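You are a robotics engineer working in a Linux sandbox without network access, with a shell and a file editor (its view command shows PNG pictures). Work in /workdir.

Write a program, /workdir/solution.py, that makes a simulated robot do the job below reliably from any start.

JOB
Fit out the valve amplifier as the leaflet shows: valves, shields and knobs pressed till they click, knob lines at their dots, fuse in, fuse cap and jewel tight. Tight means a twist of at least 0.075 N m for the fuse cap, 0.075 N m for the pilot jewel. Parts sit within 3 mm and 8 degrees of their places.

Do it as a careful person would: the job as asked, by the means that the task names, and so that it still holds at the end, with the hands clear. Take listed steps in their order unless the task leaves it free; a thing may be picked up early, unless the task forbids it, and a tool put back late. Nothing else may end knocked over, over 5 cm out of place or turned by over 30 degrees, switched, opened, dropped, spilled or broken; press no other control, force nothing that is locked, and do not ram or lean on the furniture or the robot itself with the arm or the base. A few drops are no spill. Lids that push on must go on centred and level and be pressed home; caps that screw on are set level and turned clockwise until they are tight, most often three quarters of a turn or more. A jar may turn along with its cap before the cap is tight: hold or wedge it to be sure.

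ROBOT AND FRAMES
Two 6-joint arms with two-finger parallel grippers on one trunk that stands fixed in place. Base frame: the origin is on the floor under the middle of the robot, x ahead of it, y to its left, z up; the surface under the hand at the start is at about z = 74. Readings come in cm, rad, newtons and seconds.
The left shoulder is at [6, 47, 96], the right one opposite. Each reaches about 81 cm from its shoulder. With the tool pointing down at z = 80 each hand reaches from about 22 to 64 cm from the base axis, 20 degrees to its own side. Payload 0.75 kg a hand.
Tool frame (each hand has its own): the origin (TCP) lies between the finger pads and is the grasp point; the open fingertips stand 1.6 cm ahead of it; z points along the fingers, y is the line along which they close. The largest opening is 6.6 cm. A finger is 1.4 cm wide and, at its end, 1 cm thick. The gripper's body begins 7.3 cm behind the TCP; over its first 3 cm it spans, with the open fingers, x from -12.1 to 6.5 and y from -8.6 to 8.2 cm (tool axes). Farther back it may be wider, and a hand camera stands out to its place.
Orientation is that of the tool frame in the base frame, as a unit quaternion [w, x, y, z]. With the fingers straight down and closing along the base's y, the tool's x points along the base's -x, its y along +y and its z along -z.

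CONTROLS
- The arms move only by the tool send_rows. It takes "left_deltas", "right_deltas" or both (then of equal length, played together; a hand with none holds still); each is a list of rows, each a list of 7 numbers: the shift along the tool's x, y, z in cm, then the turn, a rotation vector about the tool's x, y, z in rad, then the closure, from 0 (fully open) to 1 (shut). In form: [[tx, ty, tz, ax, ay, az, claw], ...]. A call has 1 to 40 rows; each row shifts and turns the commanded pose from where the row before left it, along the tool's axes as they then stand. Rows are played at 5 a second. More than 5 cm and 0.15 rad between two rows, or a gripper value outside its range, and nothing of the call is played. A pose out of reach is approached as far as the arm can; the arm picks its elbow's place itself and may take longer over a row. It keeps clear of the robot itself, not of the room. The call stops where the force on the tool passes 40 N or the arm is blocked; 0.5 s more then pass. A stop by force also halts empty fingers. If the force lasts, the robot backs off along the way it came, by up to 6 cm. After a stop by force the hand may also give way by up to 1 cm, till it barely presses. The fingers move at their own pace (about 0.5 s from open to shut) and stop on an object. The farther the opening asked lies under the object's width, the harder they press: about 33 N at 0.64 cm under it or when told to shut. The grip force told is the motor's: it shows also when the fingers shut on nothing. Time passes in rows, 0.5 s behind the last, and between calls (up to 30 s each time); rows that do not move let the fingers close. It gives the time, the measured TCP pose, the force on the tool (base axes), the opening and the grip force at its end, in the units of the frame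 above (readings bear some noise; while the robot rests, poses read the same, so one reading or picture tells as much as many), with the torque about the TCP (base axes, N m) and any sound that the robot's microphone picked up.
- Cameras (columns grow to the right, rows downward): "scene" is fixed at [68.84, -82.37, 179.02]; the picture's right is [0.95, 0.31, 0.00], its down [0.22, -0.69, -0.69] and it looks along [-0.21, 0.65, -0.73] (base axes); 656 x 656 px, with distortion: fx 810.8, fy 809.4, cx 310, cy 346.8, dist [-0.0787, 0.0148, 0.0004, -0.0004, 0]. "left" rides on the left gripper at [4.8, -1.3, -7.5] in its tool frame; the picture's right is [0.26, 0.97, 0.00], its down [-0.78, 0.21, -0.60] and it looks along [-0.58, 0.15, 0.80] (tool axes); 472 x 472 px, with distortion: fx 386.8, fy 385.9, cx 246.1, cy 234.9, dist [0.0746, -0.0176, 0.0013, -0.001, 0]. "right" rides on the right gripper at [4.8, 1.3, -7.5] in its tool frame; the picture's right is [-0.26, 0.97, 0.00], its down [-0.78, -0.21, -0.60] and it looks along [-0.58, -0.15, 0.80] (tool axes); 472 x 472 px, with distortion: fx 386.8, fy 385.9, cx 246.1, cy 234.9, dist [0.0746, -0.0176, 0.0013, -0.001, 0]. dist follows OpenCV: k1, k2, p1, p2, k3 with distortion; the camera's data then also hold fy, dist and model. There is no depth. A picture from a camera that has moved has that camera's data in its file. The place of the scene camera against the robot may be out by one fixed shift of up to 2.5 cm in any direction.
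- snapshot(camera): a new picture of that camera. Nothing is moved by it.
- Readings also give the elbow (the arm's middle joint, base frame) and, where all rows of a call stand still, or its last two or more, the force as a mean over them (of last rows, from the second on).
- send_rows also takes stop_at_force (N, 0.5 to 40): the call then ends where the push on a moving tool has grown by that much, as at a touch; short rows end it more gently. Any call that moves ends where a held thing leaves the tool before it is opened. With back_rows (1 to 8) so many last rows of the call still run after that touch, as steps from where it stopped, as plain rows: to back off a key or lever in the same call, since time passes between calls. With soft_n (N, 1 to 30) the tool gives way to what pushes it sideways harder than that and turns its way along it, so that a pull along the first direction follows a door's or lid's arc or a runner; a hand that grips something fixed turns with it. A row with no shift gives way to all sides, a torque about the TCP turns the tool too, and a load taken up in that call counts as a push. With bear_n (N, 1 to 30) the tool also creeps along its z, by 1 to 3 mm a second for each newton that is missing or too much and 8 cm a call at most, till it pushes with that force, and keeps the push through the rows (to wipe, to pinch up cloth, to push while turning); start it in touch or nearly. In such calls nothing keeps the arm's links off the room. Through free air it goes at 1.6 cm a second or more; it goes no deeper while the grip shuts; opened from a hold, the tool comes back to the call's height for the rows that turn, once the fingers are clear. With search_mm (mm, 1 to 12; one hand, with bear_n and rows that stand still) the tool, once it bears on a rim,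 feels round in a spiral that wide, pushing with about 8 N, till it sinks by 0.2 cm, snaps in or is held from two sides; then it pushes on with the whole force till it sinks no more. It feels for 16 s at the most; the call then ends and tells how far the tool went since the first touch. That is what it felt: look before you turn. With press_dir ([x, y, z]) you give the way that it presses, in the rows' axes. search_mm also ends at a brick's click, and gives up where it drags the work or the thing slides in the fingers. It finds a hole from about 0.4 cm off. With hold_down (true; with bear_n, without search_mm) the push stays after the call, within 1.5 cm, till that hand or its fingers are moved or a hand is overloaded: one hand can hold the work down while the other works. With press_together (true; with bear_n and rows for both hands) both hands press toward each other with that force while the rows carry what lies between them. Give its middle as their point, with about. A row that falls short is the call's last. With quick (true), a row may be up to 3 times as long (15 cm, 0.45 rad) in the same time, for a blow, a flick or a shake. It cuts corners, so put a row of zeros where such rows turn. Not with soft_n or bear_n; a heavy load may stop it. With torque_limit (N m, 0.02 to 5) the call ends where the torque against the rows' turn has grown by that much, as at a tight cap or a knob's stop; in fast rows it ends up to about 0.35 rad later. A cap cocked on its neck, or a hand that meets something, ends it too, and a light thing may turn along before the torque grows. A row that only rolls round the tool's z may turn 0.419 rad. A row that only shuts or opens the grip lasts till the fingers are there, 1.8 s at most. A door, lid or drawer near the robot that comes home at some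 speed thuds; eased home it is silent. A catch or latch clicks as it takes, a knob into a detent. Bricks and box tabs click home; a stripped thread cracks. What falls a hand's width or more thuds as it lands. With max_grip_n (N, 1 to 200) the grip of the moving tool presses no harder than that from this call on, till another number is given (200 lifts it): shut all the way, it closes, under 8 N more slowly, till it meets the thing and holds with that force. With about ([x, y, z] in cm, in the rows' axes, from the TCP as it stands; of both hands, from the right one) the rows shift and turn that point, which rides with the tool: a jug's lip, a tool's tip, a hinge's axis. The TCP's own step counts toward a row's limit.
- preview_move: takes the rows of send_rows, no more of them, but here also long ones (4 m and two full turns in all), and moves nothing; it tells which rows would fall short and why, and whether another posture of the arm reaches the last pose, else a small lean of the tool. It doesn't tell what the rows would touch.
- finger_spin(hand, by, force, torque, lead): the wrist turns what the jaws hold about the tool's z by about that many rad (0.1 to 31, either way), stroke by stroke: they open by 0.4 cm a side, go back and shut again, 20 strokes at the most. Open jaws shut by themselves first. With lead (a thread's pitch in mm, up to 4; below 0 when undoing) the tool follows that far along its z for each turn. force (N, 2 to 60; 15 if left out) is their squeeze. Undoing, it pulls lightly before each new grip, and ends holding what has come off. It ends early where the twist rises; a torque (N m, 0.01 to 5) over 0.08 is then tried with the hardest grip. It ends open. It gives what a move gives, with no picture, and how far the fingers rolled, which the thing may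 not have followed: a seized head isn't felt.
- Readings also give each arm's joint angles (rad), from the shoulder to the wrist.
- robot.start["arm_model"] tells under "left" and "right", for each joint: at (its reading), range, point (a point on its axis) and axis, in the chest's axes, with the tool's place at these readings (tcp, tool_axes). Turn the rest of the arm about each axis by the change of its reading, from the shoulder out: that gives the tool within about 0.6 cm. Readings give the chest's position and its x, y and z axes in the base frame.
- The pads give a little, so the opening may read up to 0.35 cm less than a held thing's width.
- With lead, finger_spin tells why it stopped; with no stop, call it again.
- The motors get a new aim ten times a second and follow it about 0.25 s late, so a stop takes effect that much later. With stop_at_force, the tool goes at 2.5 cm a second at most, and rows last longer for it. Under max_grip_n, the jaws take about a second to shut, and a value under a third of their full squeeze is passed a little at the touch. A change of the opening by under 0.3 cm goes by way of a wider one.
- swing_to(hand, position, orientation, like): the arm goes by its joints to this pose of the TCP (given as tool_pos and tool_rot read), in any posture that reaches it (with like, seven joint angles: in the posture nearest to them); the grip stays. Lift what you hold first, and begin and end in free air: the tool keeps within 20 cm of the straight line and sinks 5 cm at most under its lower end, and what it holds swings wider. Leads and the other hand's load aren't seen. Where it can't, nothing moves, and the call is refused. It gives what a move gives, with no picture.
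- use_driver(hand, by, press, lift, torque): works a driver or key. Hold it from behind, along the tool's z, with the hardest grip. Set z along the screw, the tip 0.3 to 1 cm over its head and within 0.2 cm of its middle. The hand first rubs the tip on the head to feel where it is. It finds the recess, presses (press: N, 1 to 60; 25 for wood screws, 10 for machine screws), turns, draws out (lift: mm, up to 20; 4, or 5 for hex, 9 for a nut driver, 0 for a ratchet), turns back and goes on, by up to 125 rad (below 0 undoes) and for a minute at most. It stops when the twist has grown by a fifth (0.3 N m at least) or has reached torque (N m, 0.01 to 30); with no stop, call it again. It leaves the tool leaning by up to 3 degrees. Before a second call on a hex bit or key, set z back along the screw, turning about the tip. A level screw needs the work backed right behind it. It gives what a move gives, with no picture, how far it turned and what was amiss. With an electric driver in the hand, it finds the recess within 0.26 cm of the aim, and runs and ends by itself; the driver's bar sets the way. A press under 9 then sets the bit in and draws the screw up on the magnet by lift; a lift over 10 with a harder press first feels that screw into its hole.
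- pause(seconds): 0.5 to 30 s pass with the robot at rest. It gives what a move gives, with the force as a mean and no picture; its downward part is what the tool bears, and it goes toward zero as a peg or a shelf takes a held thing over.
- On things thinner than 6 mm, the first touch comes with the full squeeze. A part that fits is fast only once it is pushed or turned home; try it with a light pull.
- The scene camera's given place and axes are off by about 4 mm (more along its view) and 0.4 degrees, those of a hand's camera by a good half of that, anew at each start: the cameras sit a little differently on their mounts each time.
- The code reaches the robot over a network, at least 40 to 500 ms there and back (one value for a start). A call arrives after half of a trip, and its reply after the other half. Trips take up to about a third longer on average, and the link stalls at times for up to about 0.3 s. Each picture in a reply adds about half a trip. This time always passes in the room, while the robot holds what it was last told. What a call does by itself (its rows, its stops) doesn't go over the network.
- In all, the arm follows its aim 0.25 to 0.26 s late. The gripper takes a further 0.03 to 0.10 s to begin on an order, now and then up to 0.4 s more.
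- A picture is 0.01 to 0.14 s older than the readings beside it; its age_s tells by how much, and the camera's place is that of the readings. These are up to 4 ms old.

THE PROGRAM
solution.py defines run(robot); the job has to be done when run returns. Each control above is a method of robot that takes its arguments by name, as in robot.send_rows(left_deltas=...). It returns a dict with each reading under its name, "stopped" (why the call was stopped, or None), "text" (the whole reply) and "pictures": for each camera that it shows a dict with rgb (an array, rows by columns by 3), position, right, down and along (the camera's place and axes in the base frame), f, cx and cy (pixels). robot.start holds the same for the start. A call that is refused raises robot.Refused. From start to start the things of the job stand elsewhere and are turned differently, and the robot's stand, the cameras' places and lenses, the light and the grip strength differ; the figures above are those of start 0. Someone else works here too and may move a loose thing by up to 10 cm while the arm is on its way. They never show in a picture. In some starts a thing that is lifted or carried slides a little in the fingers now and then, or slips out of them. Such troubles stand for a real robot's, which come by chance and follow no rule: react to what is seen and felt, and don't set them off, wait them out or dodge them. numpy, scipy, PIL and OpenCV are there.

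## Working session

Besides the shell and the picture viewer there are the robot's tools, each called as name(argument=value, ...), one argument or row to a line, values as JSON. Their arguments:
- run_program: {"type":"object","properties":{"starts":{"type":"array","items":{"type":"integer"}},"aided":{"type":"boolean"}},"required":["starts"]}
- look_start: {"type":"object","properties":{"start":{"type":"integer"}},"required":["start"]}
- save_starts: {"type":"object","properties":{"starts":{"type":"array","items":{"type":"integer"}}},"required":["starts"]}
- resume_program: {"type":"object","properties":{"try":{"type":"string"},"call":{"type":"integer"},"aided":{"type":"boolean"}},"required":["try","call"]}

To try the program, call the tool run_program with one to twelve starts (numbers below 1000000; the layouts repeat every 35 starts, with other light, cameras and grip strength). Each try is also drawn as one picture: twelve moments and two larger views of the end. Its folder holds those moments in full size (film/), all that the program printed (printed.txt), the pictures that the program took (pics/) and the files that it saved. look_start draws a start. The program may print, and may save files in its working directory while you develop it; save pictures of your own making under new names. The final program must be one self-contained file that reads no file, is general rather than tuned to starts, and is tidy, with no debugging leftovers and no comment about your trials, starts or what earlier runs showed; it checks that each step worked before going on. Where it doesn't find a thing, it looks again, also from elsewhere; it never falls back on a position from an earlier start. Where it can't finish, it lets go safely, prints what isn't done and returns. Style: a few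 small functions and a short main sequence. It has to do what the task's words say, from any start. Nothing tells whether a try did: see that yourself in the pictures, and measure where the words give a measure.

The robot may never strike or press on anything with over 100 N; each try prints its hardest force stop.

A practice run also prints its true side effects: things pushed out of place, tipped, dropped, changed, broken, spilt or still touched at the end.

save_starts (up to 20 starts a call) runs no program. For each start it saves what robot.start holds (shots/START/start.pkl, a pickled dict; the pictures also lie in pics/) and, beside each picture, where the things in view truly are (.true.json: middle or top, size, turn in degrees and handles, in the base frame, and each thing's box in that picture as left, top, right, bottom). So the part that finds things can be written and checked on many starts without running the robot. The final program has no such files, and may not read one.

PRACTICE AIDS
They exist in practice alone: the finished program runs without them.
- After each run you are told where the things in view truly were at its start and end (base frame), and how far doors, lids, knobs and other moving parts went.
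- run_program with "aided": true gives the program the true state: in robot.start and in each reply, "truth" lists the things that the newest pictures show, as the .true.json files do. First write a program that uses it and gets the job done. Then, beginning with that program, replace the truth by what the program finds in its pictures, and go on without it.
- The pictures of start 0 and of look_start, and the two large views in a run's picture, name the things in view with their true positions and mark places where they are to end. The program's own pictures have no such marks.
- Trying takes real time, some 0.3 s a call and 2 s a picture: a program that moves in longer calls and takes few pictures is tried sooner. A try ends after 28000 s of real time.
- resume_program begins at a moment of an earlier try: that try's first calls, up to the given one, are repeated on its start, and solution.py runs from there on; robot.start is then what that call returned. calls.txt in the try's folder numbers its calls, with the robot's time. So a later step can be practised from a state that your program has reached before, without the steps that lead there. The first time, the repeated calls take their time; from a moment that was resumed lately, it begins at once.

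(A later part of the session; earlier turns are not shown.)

run_program(
  starts=[35,37,38,41,43,44,45,47,48,50,52,53],
  aided=true,
)

```text
start 35: the program ran to its end; ended at 2781 s after 1285 calls; force stops 0; side effects: none; picture: runs/050_start35/film.png
truly, at the start (base frame, cm): amplifier chassis middle [56.0, -10.9, 79.7], turned -50.0 degrees; glass fuse middle [39.6, 11.0, 76.0], turned -45.0 degrees; rectifier valve middle [53.7, 17.3, 79.1], turned -45.0 degrees; power valve middle [34.0, 29.3, 77.9], turned 67.0 degrees; power valve middle [57.6, 26.6, 77.9], turned -97.0 degrees; preamp valve middle [39.0, 18.4, 77.6], turned -45.0 degrees; valve shield middle [37.6, 24.6, 77.1], turned -36.0 degrees; preamp valve middle [43.0, 14.4, 77.6], turned -45.0 degrees; valve shield middle [46.4, 17.8, 78.7], turned -45.0 degrees; preamp valve middle [47.0, 10.5, 77.6], turned -45.0 degrees; valve shield middle [50.3, 13.9, 78.7], turned -45.0 degrees; pointer knob middle [28.9, 8.2, 76.4], turned -45.0 degrees; pointer knob middle [27.8, 1.9, 74.8], turned -121.0 degrees; pointer knob middle [34.6, -4.0, 74.8], turned -149.0 degrees; pointer knob middle [32.2, 11.6, 76.4], turned -45.0 degrees; pointer knob middle [36.2, 7.6, 76.4], turned -45.0 degrees
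truly, at the end (base frame, cm): amplifier chassis middle [55.9, -10.9, 79.7], turned -50.0 degrees; rectifier valve middle [57.7, -4.0, 84.4], turned -140.0 degrees; power valve middle [60.9, -7.8, 83.7], turned 63.0 degrees; power valve middle [63.9, -11.5, 83.8], turned -161.0 degrees; valve shield middle [53.4, -7.6, 82.9], turned -87.0 degrees; valve shield middle [57.9, -12.9, 82.9], turned -109.0 degrees; valve shield middle [62.4, -18.3, 82.9], turned -110.0 degrees; pointer knob middle [50.4, -13.3, 80.7], turned -50.0 degrees; pointer knob middle [47.5, -9.9, 80.7], turned -51.0 degrees; pointer knob middle [37.1, -10.1, 74.8], turned -149.0 degrees; pointer knob middle [56.2, -20.2, 80.7], turned -49.0 degrees; pointer knob middle [53.3, -16.8, 80.7], turned -49.0 degrees; fuse cap middle [48.6, -2.7, 82.1], turned -35.0 degrees; pilot jewel middle [44.3, -6.1, 80.9], turned -36.0 degrees; valve rack middle [41.2, 12.4, 74.8], turned -45.0 degrees
the rectifier is no longer where it was; trying again
the rectifier is no longer where it was; trying again
the knob is no longer where it was; trying again
no way was found to take the knob to its seat; trying again
no way was found to take the knob to its seat; trying again
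no way was found to take the knob to its seat; trying again
giving up: no way was found to take the knob to its seat
not done: the knob at x 11.8, y -5.8 on the chassis

start 37: the program ran to its end; ended at 3263 s after 1965 calls; force stops 0; side effects: none; picture: runs/050_start37/film.png
truly, at the start (base frame, cm): amplifier chassis middle [59.4, -26.3, 79.7], turned -46.0 degrees; glass fuse middle [43.1, -6.6, 76.0], turned -45.0 degrees; rectifier valve middle [57.3, -0.4, 79.1], turned -45.0 degrees; power valve middle [49.0, 18.9, 77.9], turned 23.0 degrees; power valve middle [56.5, 11.1, 77.9], turned 80.0 degrees; preamp valve middle [44.2, 13.0, 76.7], turned 90.0 degrees; valve shield middle [46.0, 4.1, 78.7], turned -45.0 degrees; preamp valve middle [46.5, -3.3, 77.6], turned -45.0 degrees; valve shield middle [49.9, 0.1, 78.7], turned -45.0 degrees; preamp valve middle [50.5, -7.2, 77.6], turned -45.0 degrees; valve shield middle [53.9, -3.8, 78.7], turned -45.0 degrees; pointer knob middle [32.4, -9.5, 76.4], turned -45.0 degrees; pointer knob middle [34.7, -18.7, 74.8], turned 156.0 degrees; pointer knob middle [37.8, -21.4, 74.8], turned 44.0 degrees; pointer knob middle [30.1, -1.9, 74.8], turned -116.0 degrees; pointer knob middle [39.7, -10.0, 76.4], turned -45.0 degrees
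truly, at the end (base frame, cm): amplifier chassis middle [59.3, -26.3, 79.7], turned -46.0 degrees; rectifier valve middle [60.5, -19.3, 84.4], turned -59.0 degrees; power valve middle [64.0, -22.8, 83.7], turned 92.0 degrees; power valve middle [67.4, -26.3, 83.7], turned 24.0 degrees; preamp valve middle [56.6, -23.1, 82.7], turned 142.0 degrees; valve shield middle [56.6, -23.1, 82.9], turned -76.0 degrees; preamp valve middle [66.3, -33.2, 82.7], turned -65.0 degrees; valve shield middle [61.4, -28.2, 82.9], turned -32.0 degrees; preamp valve middle [61.4, -28.2, 82.7], turned -61.0 degrees; valve shield middle [66.3, -33.2, 82.9], turned -31.0 degrees; pointer knob middle [57.1, -32.3, 80.7], turned -46.0 degrees; pointer knob middle [60.3, -35.6, 80.7], turned -43.0 degrees; pointer knob middle [63.4, -38.8, 80.7], turned -47.0 degrees; pointer knob middle [50.9, -25.9, 80.7], turned -46.0 degrees; pointer knob middle [54.0, -29.1, 80.7], turned -46.0 degrees; fuse cap middle [51.4, -18.7, 82.1], turned -34.0 degrees
the cap did not go in; trying again
the jewel is no longer where it was; trying again

start 38: the program ran to its end; ended at 2836 s after 1434 calls; force stops 0; side effects: none; picture: runs/050_start38/film.png
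truly, at the start (base frame, cm): amplifier chassis middle [56.3, -4.1, 79.7], turned -46.0 degrees; glass fuse middle [39.6, 18.1, 76.0], turned -45.0 degrees; rectifier valve middle [57.3, 20.2, 78.6], turned 118.0 degrees; power valve middle [45.8, 32.2, 78.4], turned -45.0 degrees; power valve middle [49.8, 28.3, 78.4], turned -45.0 degrees; preamp valve middle [42.1, 36.2, 76.7], turned 114.0 degrees; valve shield middle [42.4, 28.8, 78.7], turned -45.0 degrees; preamp valve middle [43.0, 21.5, 77.6], turned -45.0 degrees; valve shield middle [46.4, 24.9, 78.7], turned -45.0 degrees; preamp valve middle [47.0, 17.5, 77.6], turned -45.0 degrees; valve shield middle [50.3, 20.9, 78.7], turned -45.0 degrees; pointer knob middle [25.7, 19.0, 74.8], turned 127.0 degrees; pointer knob middle [32.7, 9.0, 76.4], turned 101.0 degrees; pointer knob middle [30.5, 1.0, 74.8], turned 6.0 degrees; pointer knob middle [27.4, 23.1, 74.8], turned -8.0 degrees; pointer knob middle [36.2, 14.7, 76.4], turned -45.0 degrees
truly, at the end (base frame, cm): amplifier chassis middle [56.3, -4.1, 79.7], turned -46.0 degrees; rectifier valve middle [57.4, 3.0, 84.5], turned 101.0 degrees; power valve middle [60.9, -0.6, 83.8], turned -15.0 degrees; power valve middle [64.3, -4.1, 83.7], turned -106.0 degrees; valve shield middle [63.2, -11.0, 82.9], turned -93.0 degrees; valve shield middle [58.3, -6.0, 82.9], turned -76.0 degrees; valve shield middle [53.5, -1.0, 82.9], turned -90.0 degrees; pointer knob middle [60.3, -16.6, 80.7], turned -46.0 degrees; pointer knob middle [50.9, -6.9, 80.7], turned -46.0 degrees; pointer knob middle [47.8, -3.7, 80.7], turned -45.0 degrees; pointer knob middle [57.2, -13.4, 80.7], turned -45.0 degrees; pointer knob middle [54.0, -10.2, 80.7], turned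 -46.0 degrees; fuse cap middle [48.3, 3.5, 82.1], turned -46.0 degrees; pilot jewel middle [44.3, -0.1, 80.9], turned -4.0 degrees; valve rack middle [41.4, 19.9, 74.8], turned -45.0 degrees
the hand finds no room at the shield; trying again

start 41: the program ran to its end; ended at 2535 s after 1330 calls; force stops 0; side effects: none; picture: runs/050_start41/film.png
truly, at the start (base frame, cm): amplifier chassis middle [64.1, -15.1, 79.7], turned -47.0 degrees; glass fuse middle [46.7, 4.0, 76.0], turned -45.0 degrees; rectifier valve middle [60.8, 10.2, 79.1], turned -45.0 degrees; power valve middle [46.3, 22.0, 77.9], turned -48.0 degrees; power valve middle [56.9, 14.1, 78.4], turned -45.0 degrees; preamp valve middle [41.2, 16.5, 76.7], turned 34.0 degrees; valve shield middle [49.5, 14.7, 78.7], turned -45.0 degrees; preamp valve middle [50.1, 7.4, 77.6], turned -45.0 degrees; valve shield middle [53.5, 10.7, 78.7], turned -45.0 degrees; preamp valve middle [54.0, 3.4, 77.6], turned -45.0 degrees; valve shield middle [57.4, 6.8, 78.7], turned -45.0 degrees; pointer knob middle [32.7, -7.4, 74.8], turned 159.0 degrees; pointer knob middle [39.9, -2.8, 76.4], turned -45.0 degrees; pointer knob middle [41.7, -9.9, 74.8], turned 56.0 degrees; pointer knob middle [33.3, 9.4, 74.8], turned -106.0 degrees; pointer knob middle [43.3, 0.6, 76.4], turned -45.0 degrees
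truly, at the end (base frame, cm): amplifier chassis middle [64.1, -15.2, 79.7], turned -47.0 degrees; rectifier valve middle [65.4, -8.2, 84.5], turned -93.0 degrees; power valve middle [68.8, -11.8, 83.7], turned -155.0 degrees; power valve middle [72.1, -15.2, 83.8], turned -61.0 degrees; preamp valve middle [61.4, -12.0, 82.7], turned 28.0 degrees; valve shield middle [61.4, -12.0, 82.9], turned -78.0 degrees; preamp valve middle [66.2, -17.1, 82.7], turned -62.0 degrees; valve shield middle [66.2, -17.1, 82.9], turned -106.0 degrees; preamp valve middle [71.0, -22.1, 82.7], turned -46.0 degrees; valve shield middle [71.0, -22.2, 82.9], turned -62.0 degrees; pointer knob middle [55.6, -14.6, 80.7], turned -47.0 degrees; pointer knob middle [58.7, -17.9, 80.7], turned -47.0 degrees; pointer knob middle [68.0, -27.7, 80.7], turned -45.0 degrees; pointer knob middle [61.8, -21.2, 80.7], turned -48.0 degrees; pointer knob middle [64.9, -24.5, 80.7], turned -45.0 degrees; fuse cap middle [56.3, -7.4, 82.1], turned -33.0 degrees
the hand finds no room at the rectifier; trying again

start 43: the program ran to its end; ended at 2630 s after 1380 calls; force stops 0; side effects: none; picture: runs/050_start43/film.png
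truly, at the start (base frame, cm): amplifier chassis middle [59.4, -21.9, 79.7], turned -44.0 degrees; glass fuse middle [43.1, 0.4, 76.0], turned -45.0 degrees; rectifier valve middle [65.1, 8.4, 78.6], turned -120.0 degrees; power valve middle [49.4, 14.6, 78.4], turned -45.0 degrees; power valve middle [68.2, 14.5, 77.9], turned 3.0 degrees; preamp valve middle [42.6, 7.8, 77.6], turned -45.0 degrees; valve shield middle [46.0, 11.2, 78.7], turned -45.0 degrees; preamp valve middle [46.5, 3.8, 77.6], turned -45.0 degrees; valve shield middle [49.9, 7.2, 78.7], turned -45.0 degrees; preamp valve middle [50.5, -0.1, 77.6], turned -45.0 degrees; valve shield middle [53.9, 3.3, 78.7], turned -45.0 degrees; pointer knob middle [30.1, 3.8, 74.8], turned -176.0 degrees; pointer knob middle [34.0, -10.3, 74.8], turned -172.0 degrees; pointer knob middle [37.2, -14.4, 74.8], turned -78.0 degrees; pointer knob middle [35.8, 1.0, 76.4], turned -45.0 degrees; pointer knob middle [39.7, -3.0, 76.4], turned -45.0 degrees
truly, at the end (base frame, cm): amplifier chassis middle [59.4, -21.9, 79.7], turned -44.0 degrees; rectifier valve middle [60.4, -14.8, 84.4], turned -163.0 degrees; power valve middle [64.0, -18.2, 83.8], turned -74.0 degrees; power valve middle [67.4, -21.6, 83.7], turned 92.0 degrees; preamp valve middle [56.6, -18.8, 82.7], turned -61.0 degrees; valve shield middle [56.5, -18.8, 82.9], turned -14.0 degrees; valve shield middle [61.5, -23.7, 82.9], turned -43.0 degrees; preamp valve middle [66.6, -28.6, 82.7], turned -63.0 degrees; valve shield middle [66.6, -28.6, 82.9], turned -42.0 degrees; pointer knob middle [50.9, -21.7, 80.7], turned -45.0 degrees; pointer knob middle [60.6, -31.1, 80.7], turned -45.0 degrees; pointer knob middle [54.1, -24.8, 80.7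], turned -44.0 degrees; pointer knob middle [57.4, -28.0, 80.7], turned -45.0 degrees; pointer knob middle [63.8, -34.3, 80.7], turned -44.0 degrees; fuse cap middle [51.2, -14.5, 82.1], turned -31.0 degrees; pilot jewel middle [47.3, -18.2, 80.9], turned -29.0 degrees
the rectifier is no longer where it was; trying again

start 44: the program ran to its end; ended at 3041 s after 1529 calls; force stops 0; side effects: none; picture: runs/050_start44/film.png
truly, at the start (base frame, cm): amplifier chassis middle [63.7, -8.4, 79.7], turned -46.0 degrees; glass fuse middle [46.7, 11.0, 76.0], turned -45.0 degrees; rectifier valve middle [60.8, 17.3, 79.1], turned -45.0 degrees; power valve middle [43.5, 28.0, 77.9], turned -123.0 degrees; power valve middle [56.9, 21.2, 78.4], turned -45.0 degrees; preamp valve middle [37.6, 26.7, 76.7], turned 21.0 degrees; valve shield middle [49.5, 21.8, 78.7], turned -45.0 degrees; preamp valve middle [50.1, 14.4, 77.6], turned -45.0 degrees; valve shield middle [53.5, 17.8, 78.7], turned -45.0 degrees; preamp valve middle [54.0, 10.5, 77.6], turned -45.0 degrees; valve shield middle [57.4, 13.9, 78.7], turned -45.0 degrees; pointer knob middle [35.9, 8.2, 76.4], turned -45.0 degrees; pointer knob middle [39.0, 3.2, 76.4], turned -29.0 degrees; pointer knob middle [34.6, -3.3, 74.8], turned 88.0 degrees; pointer knob middle [34.7, 14.9, 74.8], turned 128.0 degrees; pointer knob middle [43.3, 7.6, 76.4], turned -45.0 degrees
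truly, at the end (base frame, cm): amplifier chassis middle [63.7, -8.5, 79.7], turned -46.0 degrees; rectifier valve middle [64.9, -1.4, 84.4], turned -122.0 degrees; power valve middle [68.4, -5.0, 83.7], turned 120.0 degrees; power valve middle [71.7, -8.5, 83.7], turned -76.0 degrees; valve shield middle [65.8, -10.3, 82.9], turned -91.0 degrees; valve shield middle [60.9, -5.3, 82.9], turned -75.0 degrees; valve shield middle [70.7, -15.3, 82.9], turned -76.0 degrees; pointer knob middle [61.5, -14.5, 80.7], turned -45.0 degrees; pointer knob middle [67.8, -21.0, 80.7], turned -46.0 degrees; pointer knob middle [55.2, -8.1, 80.7], turned -47.0 degrees; pointer knob middle [58.4, -11.3, 80.7], turned -44.0 degrees; pointer knob middle [64.6, -17.7, 80.7], turned -46.0 degrees; fuse cap middle [55.7, -0.8, 82.1], turned -8.0 degrees; pilot jewel middle [51.7, -4.5, 80.9], turned -17.0 degrees
the preamp is no longer where it was; trying again
the preamp is no longer where it was; trying again
the knob does not point at its dot; trying again
the knob is no longer where it was; trying again

start 45: the program ran to its end; ended at 2727 s after 1560 calls; force stops 0; side effects: none; picture: runs/050_start45/film.png
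truly, at the start (base frame, cm): amplifier chassis middle [55.0, -11.1, 79.7], turned -53.0 degrees; glass fuse middle [39.6, 11.0, 76.0], turned -45.0 degrees; rectifier valve middle [61.7, 23.2, 75.5], turned -41.0 degrees; power valve middle [45.8, 25.2, 78.4], turned -45.0 degrees; power valve middle [49.8, 21.2, 78.4], turned -45.0 degrees; preamp valve middle [39.0, 18.4, 77.6], turned -45.0 degrees; valve shield middle [42.4, 21.8, 78.7], turned -45.0 degrees; preamp valve middle [43.0, 14.4, 77.6], turned -45.0 degrees; valve shield middle [46.4, 17.8, 78.7], turned -45.0 degrees; preamp valve middle [47.0, 10.5, 77.6], turned -45.0 degrees; valve shield middle [60.0, 8.9, 77.1], turned 111.0 degrees; pointer knob middle [28.9, 8.2, 76.4], turned -45.0 degrees; pointer knob middle [32.8, 4.2, 76.4], turned -45.0 degrees; pointer knob middle [36.8, 0.3, 76.4], turned -45.0 degrees; pointer knob middle [32.2, 11.6, 76.4], turned -45.0 degrees; pointer knob middle [36.2, 7.6, 76.4], turned -45.0 degrees
truly, at the end (base frame, cm): amplifier chassis middle [55.0, -11.1, 79.7], turned -53.0 degrees; glass fuse middle [48.2, -2.5, 81.2], turned -46.0 degrees; rectifier valve middle [57.1, -4.2, 84.4], turned 135.0 degrees; power valve middle [60.2, -8.3, 83.7], turned -24.0 degrees; power valve middle [63.0, -12.1, 83.7], turned -84.0 degrees; valve shield middle [56.9, -13.2, 82.9], turned -73.0 degrees; valve shield middle [52.7, -7.6, 82.9], turned -81.0 degrees; preamp valve middle [52.7, -7.6, 82.7], turned -86.0 degrees; valve shield middle [61.0, -18.8, 82.9], turned 57.0 degrees; pointer knob middle [57.4, -24.0, 80.7], turned -53.0 degrees; pointer knob middle [52.1, -16.8, 80.7], turned -53.0 degrees; pointer knob middle [46.7, -9.6, 80.7], turned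 -53.0 degrees; pointer knob middle [54.7, -20.4, 80.7], turned -51.0 degrees; pointer knob middle [49.4, -13.2, 80.7], turned -51.0 degrees; fuse cap middle [48.2, -2.5, 82.1], turned -40.0 degrees; pilot jewel middle [43.7, -5.6, 80.9], turned -38.0 degrees

start 47: the program ran to its end; ended at 2807 s after 1394 calls; force stops 3, the hardest at 40 N; side effects: none; picture: runs/050_start47/film.png
truly, at the start (base frame, cm): amplifier chassis middle [62.7, -16.1, 79.7], turned -43.0 degrees; glass fuse middle [46.7, 4.0, 76.0], turned -45.0 degrees; rectifier valve middle [67.6, 16.6, 75.5], turned -50.0 degrees; power valve middle [48.2, 24.5, 77.9], turned 106.0 degrees; power valve middle [56.9, 14.1, 78.4], turned -45.0 degrees; preamp valve middle [40.5, 19.5, 76.7], turned -16.0 degrees; valve shield middle [49.5, 14.7, 78.7], turned -45.0 degrees; preamp valve middle [50.1, 7.4, 77.6], turned -45.0 degrees; valve shield middle [53.5, 10.7, 78.7], turned -45.0 degrees; preamp valve middle [54.0, 3.4, 77.6], turned -45.0 degrees; valve shield middle [57.4, 6.8, 78.7], turned -45.0 degrees; pointer knob middle [34.3, -6.2, 74.8], turned 12.0 degrees; pointer knob middle [39.9, -2.8, 76.4], turned -45.0 degrees; pointer knob middle [41.9, -14.8, 74.8], turned 10.0 degrees; pointer knob middle [33.7, 6.7, 74.8], turned -86.0 degrees; pointer knob middle [43.3, 0.6, 76.4], turned -45.0 degrees
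truly, at the end (base frame, cm): amplifier chassis middle [62.8, -15.6, 79.7], turned -45.0 degrees; rectifier valve middle [63.9, -8.5, 84.5], turned 85.0 degrees; power valve middle [67.4, -12.1, 83.8], turned 121.0 degrees; power valve middle [70.9, -15.5, 83.7], turned -56.0 degrees; preamp valve middle [60.1, -12.5, 82.9], turned -89.0 degrees; valve shield middle [60.0, -12.5, 82.9], turned -85.0 degrees; valve shield middle [64.9, -17.5, 82.9], turned -91.0 degrees; preamp valve middle [69.9, -22.4, 82.7], turned -45.0 degrees; valve shield middle [69.9, -22.4, 82.9], turned -63.0 degrees; pointer knob middle [63.9, -24.9, 80.7], turned -43.0 degrees; pointer knob middle [60.7, -21.7, 80.7], turned -44.0 degrees; pointer knob middle [54.3, -15.4, 80.7], turned -44.0 degrees; pointer knob middle [57.5, -18.5, 80.7], turned -45.0 degrees; pointer knob middle [67.1, -28.1, 80.7], turned -43.0 degrees; fuse cap middle [54.8, -8.1, 82.1], turned -31.0 degrees; pilot jewel middle [50.8, -11.8, 80.9], turned -32.0 degrees
the fingers missed the cap; trying again
the cap does not come tight; trying again

start 48: the program ran to its end; ended at 2121 s after 1143 calls; force stops 0; side effects: none; picture: runs/050_start48/film.png
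truly, at the start (base frame, cm): amplifier chassis middle [55.3, -18.2, 79.7], turned -45.0 degrees; glass fuse middle [39.6, 4.0, 76.0], turned -45.0 degrees; rectifier valve middle [62.6, 5.2, 78.6], turned 153.0 degrees; power valve middle [52.5, 22.4, 77.9], turned -90.0 degrees; power valve middle [49.8, 14.1, 78.4], turned -45.0 degrees; preamp valve middle [39.0, 11.3, 77.6], turned -45.0 degrees; valve shield middle [42.4, 14.7, 78.7], turned -45.0 degrees; preamp valve middle [43.0, 7.4, 77.6], turned -45.0 degrees; valve shield middle [46.4, 10.7, 78.7], turned -45.0 degrees; preamp valve middle [47.0, 3.4, 77.6], turned -45.0 degrees; valve shield middle [55.0, 0.3, 77.1], turned -149.0 degrees; pointer knob middle [28.8, 1.1, 76.4], turned -45.0 degrees; pointer knob middle [32.8, -2.8, 76.4], turned -45.0 degrees; pointer knob middle [35.5, -9.1, 76.4], turned -163.0 degrees; pointer knob middle [32.2, 4.5, 76.4], turned -45.0 degrees; pointer knob middle [36.2, 0.6, 76.4], turned -45.0 degrees
truly, at the end (base frame, cm): amplifier chassis middle [55.3, -18.2, 79.7], turned -45.0 degrees; rectifier valve middle [56.5, -11.1, 84.4], turned 77.0 degrees; power valve middle [63.3, -18.1, 83.7], turned -44.0 degrees; power valve middle [59.9, -14.7, 83.7], turned -89.0 degrees; valve shield middle [57.4, -20.1, 82.9], turned -13.0 degrees; preamp valve middle [57.4, -20.1, 82.7], turned -75.0 degrees; valve shield middle [52.5, -15.1, 82.9], turned -46.0 degrees; preamp valve middle [62.3, -25.1, 82.7], turned -61.0 degrees; valve shield middle [62.3, -25.0, 82.9], turned -44.0 degrees; pointer knob middle [56.3, -27.5, 80.7], turned -45.0 degrees; pointer knob middle [46.8, -17.9, 80.7], turned -45.0 degrees; pointer knob middle [50.0, -21.1, 80.7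], turned -44.0 degrees; pointer knob middle [53.1, -24.3, 80.7], turned -44.0 degrees; pointer knob middle [59.5, -30.7, 80.7], turned -45.0 degrees; fuse cap middle [47.2, -10.7, 82.1], turned -31.0 degrees; pilot jewel middle [43.3, -14.4, 80.9], turned -31.0 degrees

start 50: the program ran to its end; ended at 3202 s after 1387 calls; force stops 0; side effects: none; picture: runs/050_start50/film.png
truly, at the start (base frame, cm): amplifier chassis middle [54.7, -11.8, 79.7], turned -39.0 degrees; glass fuse middle [39.6, 11.0, 76.0], turned -45.0 degrees; rectifier valve middle [62.7, 11.4, 75.7], turned 46.0 degrees; power valve middle [39.5, 31.3, 77.9], turned 9.0 degrees; power valve middle [67.4, 21.9, 77.9], turned 117.0 degrees; preamp valve middle [35.1, 24.5, 76.7], turned 102.0 degrees; valve shield middle [42.4, 21.8, 78.7], turned -45.0 degrees; preamp valve middle [43.0, 14.4, 77.6], turned -45.0 degrees; valve shield middle [46.4, 17.8, 78.7], turned -45.0 degrees; preamp valve middle [46.9, 10.5, 77.6], turned -45.0 degrees; valve shield middle [50.3, 13.9, 78.7], turned -45.0 degrees; pointer knob middle [25.9, 8.3, 76.4], turned 130.0 degrees; pointer knob middle [28.3, 0.7, 74.8], turned -120.0 degrees; pointer knob middle [36.8, 0.3, 76.4], turned -45.0 degrees; pointer knob middle [32.2, 11.6, 76.4], turned -45.0 degrees; pointer knob middle [36.2, 7.6, 76.4], turned -45.0 degrees
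truly, at the end (base frame, cm): amplifier chassis middle [54.7, -11.2, 79.7], turned -41.0 degrees; rectifier valve middle [55.4, -4.2, 84.4], turned -15.0 degrees; power valve middle [59.1, -7.4, 83.8], turned 25.0 degrees; power valve middle [62.8, -10.6, 83.7], turned 147.0 degrees; valve shield middle [51.7, -8.3, 82.9], turned -112.0 degrees; valve shield middle [62.2, -17.6, 82.9], turned -114.0 degrees; valve shield middle [56.9, -12.9, 82.9], turned -100.0 degrees; pointer knob middle [59.7, -23.4, 80.7], turned -43.0 degrees; pointer knob middle [49.6, -14.5, 80.7], turned -42.0 degrees; pointer knob middle [46.2, -11.5, 80.7], turned -41.0 degrees; pointer knob middle [56.3, -20.4, 80.7], turned -41.0 degrees; pointer knob middle [53.0, -17.4, 80.7], turned -39.0 degrees; fuse cap middle [46.2, -4.2, 82.3], turned -86.0 degrees; pilot jewel middle [42.5, -8.2, 80.9], turned -134.0 degrees; valve rack middle [41.2, 12.4, 74.8], turned -45.0 degrees
the fingers missed the cap; trying again
the jewel is no longer where it was; trying again

start 52: the program ran to its end; ended at 3342 s after 1801 calls; force stops 0; side effects: none; picture: runs/050_start52/film.png
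truly, at the start (base frame, cm): amplifier chassis middle [58.3, -13.1, 79.7], turned -45.0 degrees; glass fuse middle [43.1, 7.5, 76.0], turned -45.0 degrees; rectifier valve middle [65.2, 12.4, 78.6], turned 169.0 degrees; power valve middle [56.0, 24.4, 77.9], turned -6.0 degrees; power valve middle [62.9, 21.2, 75.6], turned 142.0 degrees; preamp valve middle [42.6, 14.8, 77.6], turned -45.0 degrees; valve shield middle [46.0, 18.2, 78.7], turned -45.0 degrees; preamp valve middle [46.5, 10.9, 77.6], turned -45.0 degrees; valve shield middle [49.9, 14.3, 78.7], turned -45.0 degrees; preamp valve middle [60.1, 5.2, 76.7], turned -38.0 degrees; valve shield middle [53.9, 10.3, 78.7], turned -45.0 degrees; pointer knob middle [29.2, 7.6, 75.0], turned -138.0 degrees; pointer knob middle [36.4, -4.7, 74.8], turned -85.0 degrees; pointer knob middle [40.3, -3.3, 76.4], turned -45.0 degrees; pointer knob middle [35.8, 8.1, 76.4], turned -45.0 degrees; pointer knob middle [39.7, 4.1, 76.4], turned -45.0 degrees
truly, at the end (base frame, cm): amplifier chassis middle [58.3, -13.1, 79.7], turned -45.0 degrees; rectifier valve middle [59.4, -6.0, 84.4], turned 169.0 degrees; power valve middle [62.9, -9.6, 83.8], turned -19.0 degrees; power valve middle [66.3, -12.9, 83.7], turned 90.0 degrees; preamp valve middle [55.5, -10.0, 82.7], turned -14.0 degrees; valve shield middle [55.5, -10.0, 82.9], turned -89.0 degrees; preamp valve middle [60.4, -14.9, 82.7], turned -58.0 degrees; valve shield middle [60.4, -14.9, 82.9], turned -105.0 degrees; preamp valve middle [65.4, -19.8, 82.7], turned -172.0 degrees; valve shield middle [65.4, -19.9, 82.9], turned -104.0 degrees; pointer knob middle [29.2, 7.6, 75.0], turned -138.0 degrees; pointer knob middle [36.4, -4.8, 74.8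], turned -84.0 degrees; pointer knob middle [49.8, -12.8, 80.7], turned -44.0 degrees; pointer knob middle [53.0, -16.0, 80.7], turned -45.0 degrees; pointer knob middle [56.2, -19.2, 80.7], turned -44.0 degrees; fuse cap middle [50.2, -5.6, 82.1], turned -48.0 degrees
the cap did not go in; trying again
giving up: the hand did not get to its place
not done: the knob at x 7.3, y -5.8 on the chassis
not done: the knob at x 11.8, y -5.8 on the chassis

start 53: the program ran to its end; ended at 454 s after 169 calls; force stops 0; side effects: none; picture: runs/050_start53/film.png
truly, at the start (base frame, cm): amplifier chassis middle [61.8, -19.0, 79.7], turned -50.0 degrees; glass fuse middle [46.7, 4.0, 76.0], turned -45.0 degrees; rectifier valve middle [60.8, 10.2, 79.1], turned -45.0 degrees; power valve middle [52.9, 18.1, 78.4], turned -45.0 degrees; power valve middle [56.9, 14.1, 78.4], turned -45.0 degrees; preamp valve middle [34.5, 17.3, 76.7], turned 127.0 degrees; valve shield middle [43.2, 21.3, 77.1], turned 94.0 degrees; preamp valve middle [50.1, 7.4, 77.6], turned -45.0 degrees; valve shield middle [53.5, 10.7, 78.7], turned -45.0 degrees; preamp valve middle [54.0, 3.4, 77.6], turned -45.0 degrees; valve shield middle [57.4, 6.8, 78.7], turned -45.0 degrees; pointer knob middle [35.9, 1.1, 76.4], turned -45.0 degrees; pointer knob middle [32.6, -7.1, 74.8], turned 6.0 degrees; pointer knob middle [39.1, -8.4, 74.8], turned -140.0 degrees; pointer knob middle [39.3, 4.5, 76.4], turned -45.0 degrees; pointer knob middle [43.3, 0.6, 76.4], turned -45.0 degrees
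truly, at the end (base frame, cm): amplifier chassis middle [61.8, -19.0, 79.7], turned -50.0 degrees; rectifier valve middle [60.8, 10.2, 79.1], turned -45.0 degrees; power valve middle [52.9, 18.1, 78.4], turned -45.0 degrees; power valve middle [56.9, 14.1, 78.4], turned -45.0 degrees; preamp valve middle [34.5, 17.3, 76.7], turned 127.0 degrees; valve shield middle [43.2, 21.3, 77.1], turned 94.0 degrees; preamp valve middle [50.1, 7.4, 77.6], turned -45.0 degrees; valve shield middle [53.5, 10.7, 78.7], turned -45.0 degrees; preamp valve middle [54.0, 3.4, 77.6], turned -45.0 degrees; valve shield middle [57.4, 6.8, 78.7], turned -45.0 degrees; pointer knob middle [35.9, 1.1, 76.4], turned -45.0 degrees; pointer knob middle [32.6, -7.1, 74.8], turned 6.0 degrees; pointer knob middle [39.1, -8.4, 74.8], turned -140.0 degrees; pointer knob middle [39.3, 4.5, 76.4], turned -45.0 degrees; pointer knob middle [43.3, 0.6, 76.4], turned -45.0 degrees; fuse cap middle [36.9, 9.3, 75.1], turned -12.0 degrees
the rectifier is no longer where it was; trying again
the rectifier is no longer where it was; trying again
the rectifier is no longer where it was; trying again
the rectifier is no longer where it was; trying again
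giving up: the rectifier is no longer where it was
not done: the rectifier at x -4.2, y 5.8 on the chassis
not done: the power at x 0.8, y 5.8 on the chassis
not done: the power at x 5.6, y 5.8 on the chassis
not done: the preamp at x -4.2, y 0.2 on the chassis
not done: the preamp at x 2.8, y 0.2 on the chassis
not done: the preamp at x 9.8, y 0.2 on the chassis
not done: the shield at x -4.2, y 0.2 on the chassis
not done: the shield at x 2.8, y 0.2 on the chassis
not done: the shield at x 9.8, y 0.2 on the chassis
not done: the fuse at x -11.0, y -0.4 on the chassis
not done: the cap at x -11.0, y -0.4 on the chassis
not done: the jewel at x -11.2, y -5.8 on the chassis
not done: the knob at x -6.2, y -5.8 on the chassis
not done: the knob at x -1.7000000000000002, y -5.8 on the chassis
not done: the knob at x 2.8, y -5.8 on the chassis
not done: the knob at x 7.3, y -5.8 on the chassis
not done: the knob at x 11.8, y -5.8 on the chassis
```

```bash
cd /workdir; python st.py 050; for d in runs/050*; do echo $d $(tail -1 $d/log.txt | cut -c1-100) $(grep -c TROUBLE $d/log.txt) $(grep "fuse seen" $d/log.txt | cut -d' ' -f5); done
```

```text
runs/050_start35 [1285 190s] END 1 7 0.13 0.34
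runs/050_start37 [1965 132s] END 0 2 0.12 0.41
runs/050_start38 [1434 161s] END 0 1 0.12 0.31
runs/050_start41 [1330 140s] END 0 1 0.14 0.34
runs/050_start43 [1380 119s] END 0 1 0.14 0.43
runs/050_start44 [1529 168s] END 0 4 0.15 0.40
runs/050_start45 [1560 156s] END 0 0 0.14 0.34
runs/050_start47 [1394 151s] END 0 2 0.14 0.33
runs/050_start48 [1143 124s] END 0 0 0.15 0.40
runs/050_start50 [1387 162s] END 0 2 0.14 0.43
runs/050_start52 [1801 157s] END 2 2 0.15 0.46
runs/050_start53 [169 67s] END 17 5Traceback (most recent call last):
  File "/workdir/st.py", line 14, in <module>
    if t.startswith('hold') and e: H[kind].append([float(t.split()[1]),*map(int,e.groups())])
                                                   ~~~~~^^^^^^^^^^^^^^
ValueError: could not convert string to float: '0.29/0.29'
```

```bash
cd /workdir && ls && ls runs | tail -15 && cat lg.py && cat mk.sh && cat e15.py && wc src/*
```

```text
D0.pkl
an1.py
an2.py
an3.py
an4.py
bm.py
cam.py
e10.py
e11.py
e12.py
e13.py
e14.py
e15.py
e16.py
e17.py
e18.py
e19.py
e2.py
e20.py
e21.py
e22.py
e3.py
e4.py
e5.py
e6.py
e7.py
e8.py
e9.py
ed.py
hb.py
kin.py
lay.py
layouts.pkl
ld.py
lf.py
lg.py
lg.sh
mk.sh
mk1.py
mk2.py
mo.sh
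mock.py
model0.pkl
mont.py
ob.pkl
pics
pt.sh
pv.py
runs
shots
show.py
solution.py
src
src_bak1
src_bak2
src_bak3
src_old
st.py
start0
sv.py
t1.py
t10.py
t11.py
t12.py
t13.py
t14.py
t15.py
t16.py
t17.py
t18.py
t19.py
t2.py
t20.py
t21.py
t22.py
t23.py
t24.py
t25.py
t26.py
t27.py
t28.py
t3.py
t30.py
t31.py
t32.py
t33.py
t34.py
t35.py
t36.py
t37.py
t4.py
t40.py
t41.py
t41a.py
t42.py
t43.py
t44.py
t45.py
t46.py
t47.py
t48.py
t49.py
t5.py
t50.py
t51.py
t6.py
t60.py
t61.py
t62.py
t63.py
t64.py
t65.py
t66.py
t67.py
t68.py
t7.py
t70.py
t71.py
t72.py
t73.py
t74.py
t75.py
t76.py
t8.py
t9.py
truth.py
v
x_dev.py
x_dev_old.py
048_start5
049_start5
050_start35
050_start37
050_start38
050_start41
050_start43
050_start44
050_start45
050_start47
050_start48
050_start50
050_start52
050_start53
mock_1
import sys,re,glob
for d in sorted(glob.glob('/workdir/runs/%s*'%sys.argv[1])) if '_' not in sys.argv[1] else ['/workdir/runs/'+sys.argv[1]]:
    rows=[''];n=0
    for l in open(d+'/log.txt'):
        m=re.match(r'\[(\d+) (\d+)s\] (.*)',l);t=m.group(3) if m else l.rstrip()
        if m: n,cpu=m.group(1),m.group(2)
        if re.match(r'pic |  f |CHECKP|HEARD (snap|pop)$',t): continue
        t=re.sub(r'STOP stopped in row (\d+) \((.)\w+ hand\): the (held thing|force|arm)[^;]*',r'STOP\1\2 \3',t);t=re.sub(r'^(leads .*|chassis \[ ?(-?0\.\d? *){3}\])$','',t);t=re.sub(r'(searched .*?) \[.*, \((.*)\)\]',r'\1 \2',t).replace('is no longer where it was','GONE')
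        if not t: continue
        t=re.sub(r' +',' ',t).replace('. ',' ').replace('.]',']').replace('[ ','[').replace('-0 ','0 ').replace('-0]','0]').replace('-0,','0,').replace('np.float64','').replace('sight 0','S').replace('hold 0','H').replace('peck ','p').replace('route ','').replace('; the commanded pose is now the measured one','').replace(' None','')
        if t.startswith('grip') and len(sys.argv)<4: continue
        if t.startswith('====='): rows.append('%s@%s'%(t[6:],n))
        else: rows[-1]+=' | '+t
    print('##',d[14:],n,'calls',cpu,'s')
    mode=sys.argv[2] if len(sys.argv)>2 else 'odd'
    for r in rows:
        if mode=='all' or re.search(mode if mode!='odd' else r'TROUBLE|FAILED|EXC|STOP|HEARD|p[3-9] |S\.1|H\.[01]|found \{\'',r): print(r[:1500])
cat src/[a-y]_*.py x_dev.py $1 > solution.py
_run=run
def run(robot):
    robot=W(robot)
    try: _run(robot);LOG('END',len(open_seats(W.world)))
    except Exception: trace()
    finally: dump()
  132   710  5029 src/a_geom.py
  228  1572 11814 src/b_rig.py
  167  1092  8492 src/c_arm.py
   77   659  4404 src/d_shape.py
  109   682  5270 src/e_world.py
  119   826  6029 src/f_move.py
   90   642  5084 src/g_see.py
  277  2111 15950 src/h_find.py
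  171  1294  9635 src/i_plan.py
  191  1196  9237 src/j_hand.py
  210  1386 10145 src/k_seat.py
  146   664  5874 src/m_main.py
 1917 12834 96963 total
```

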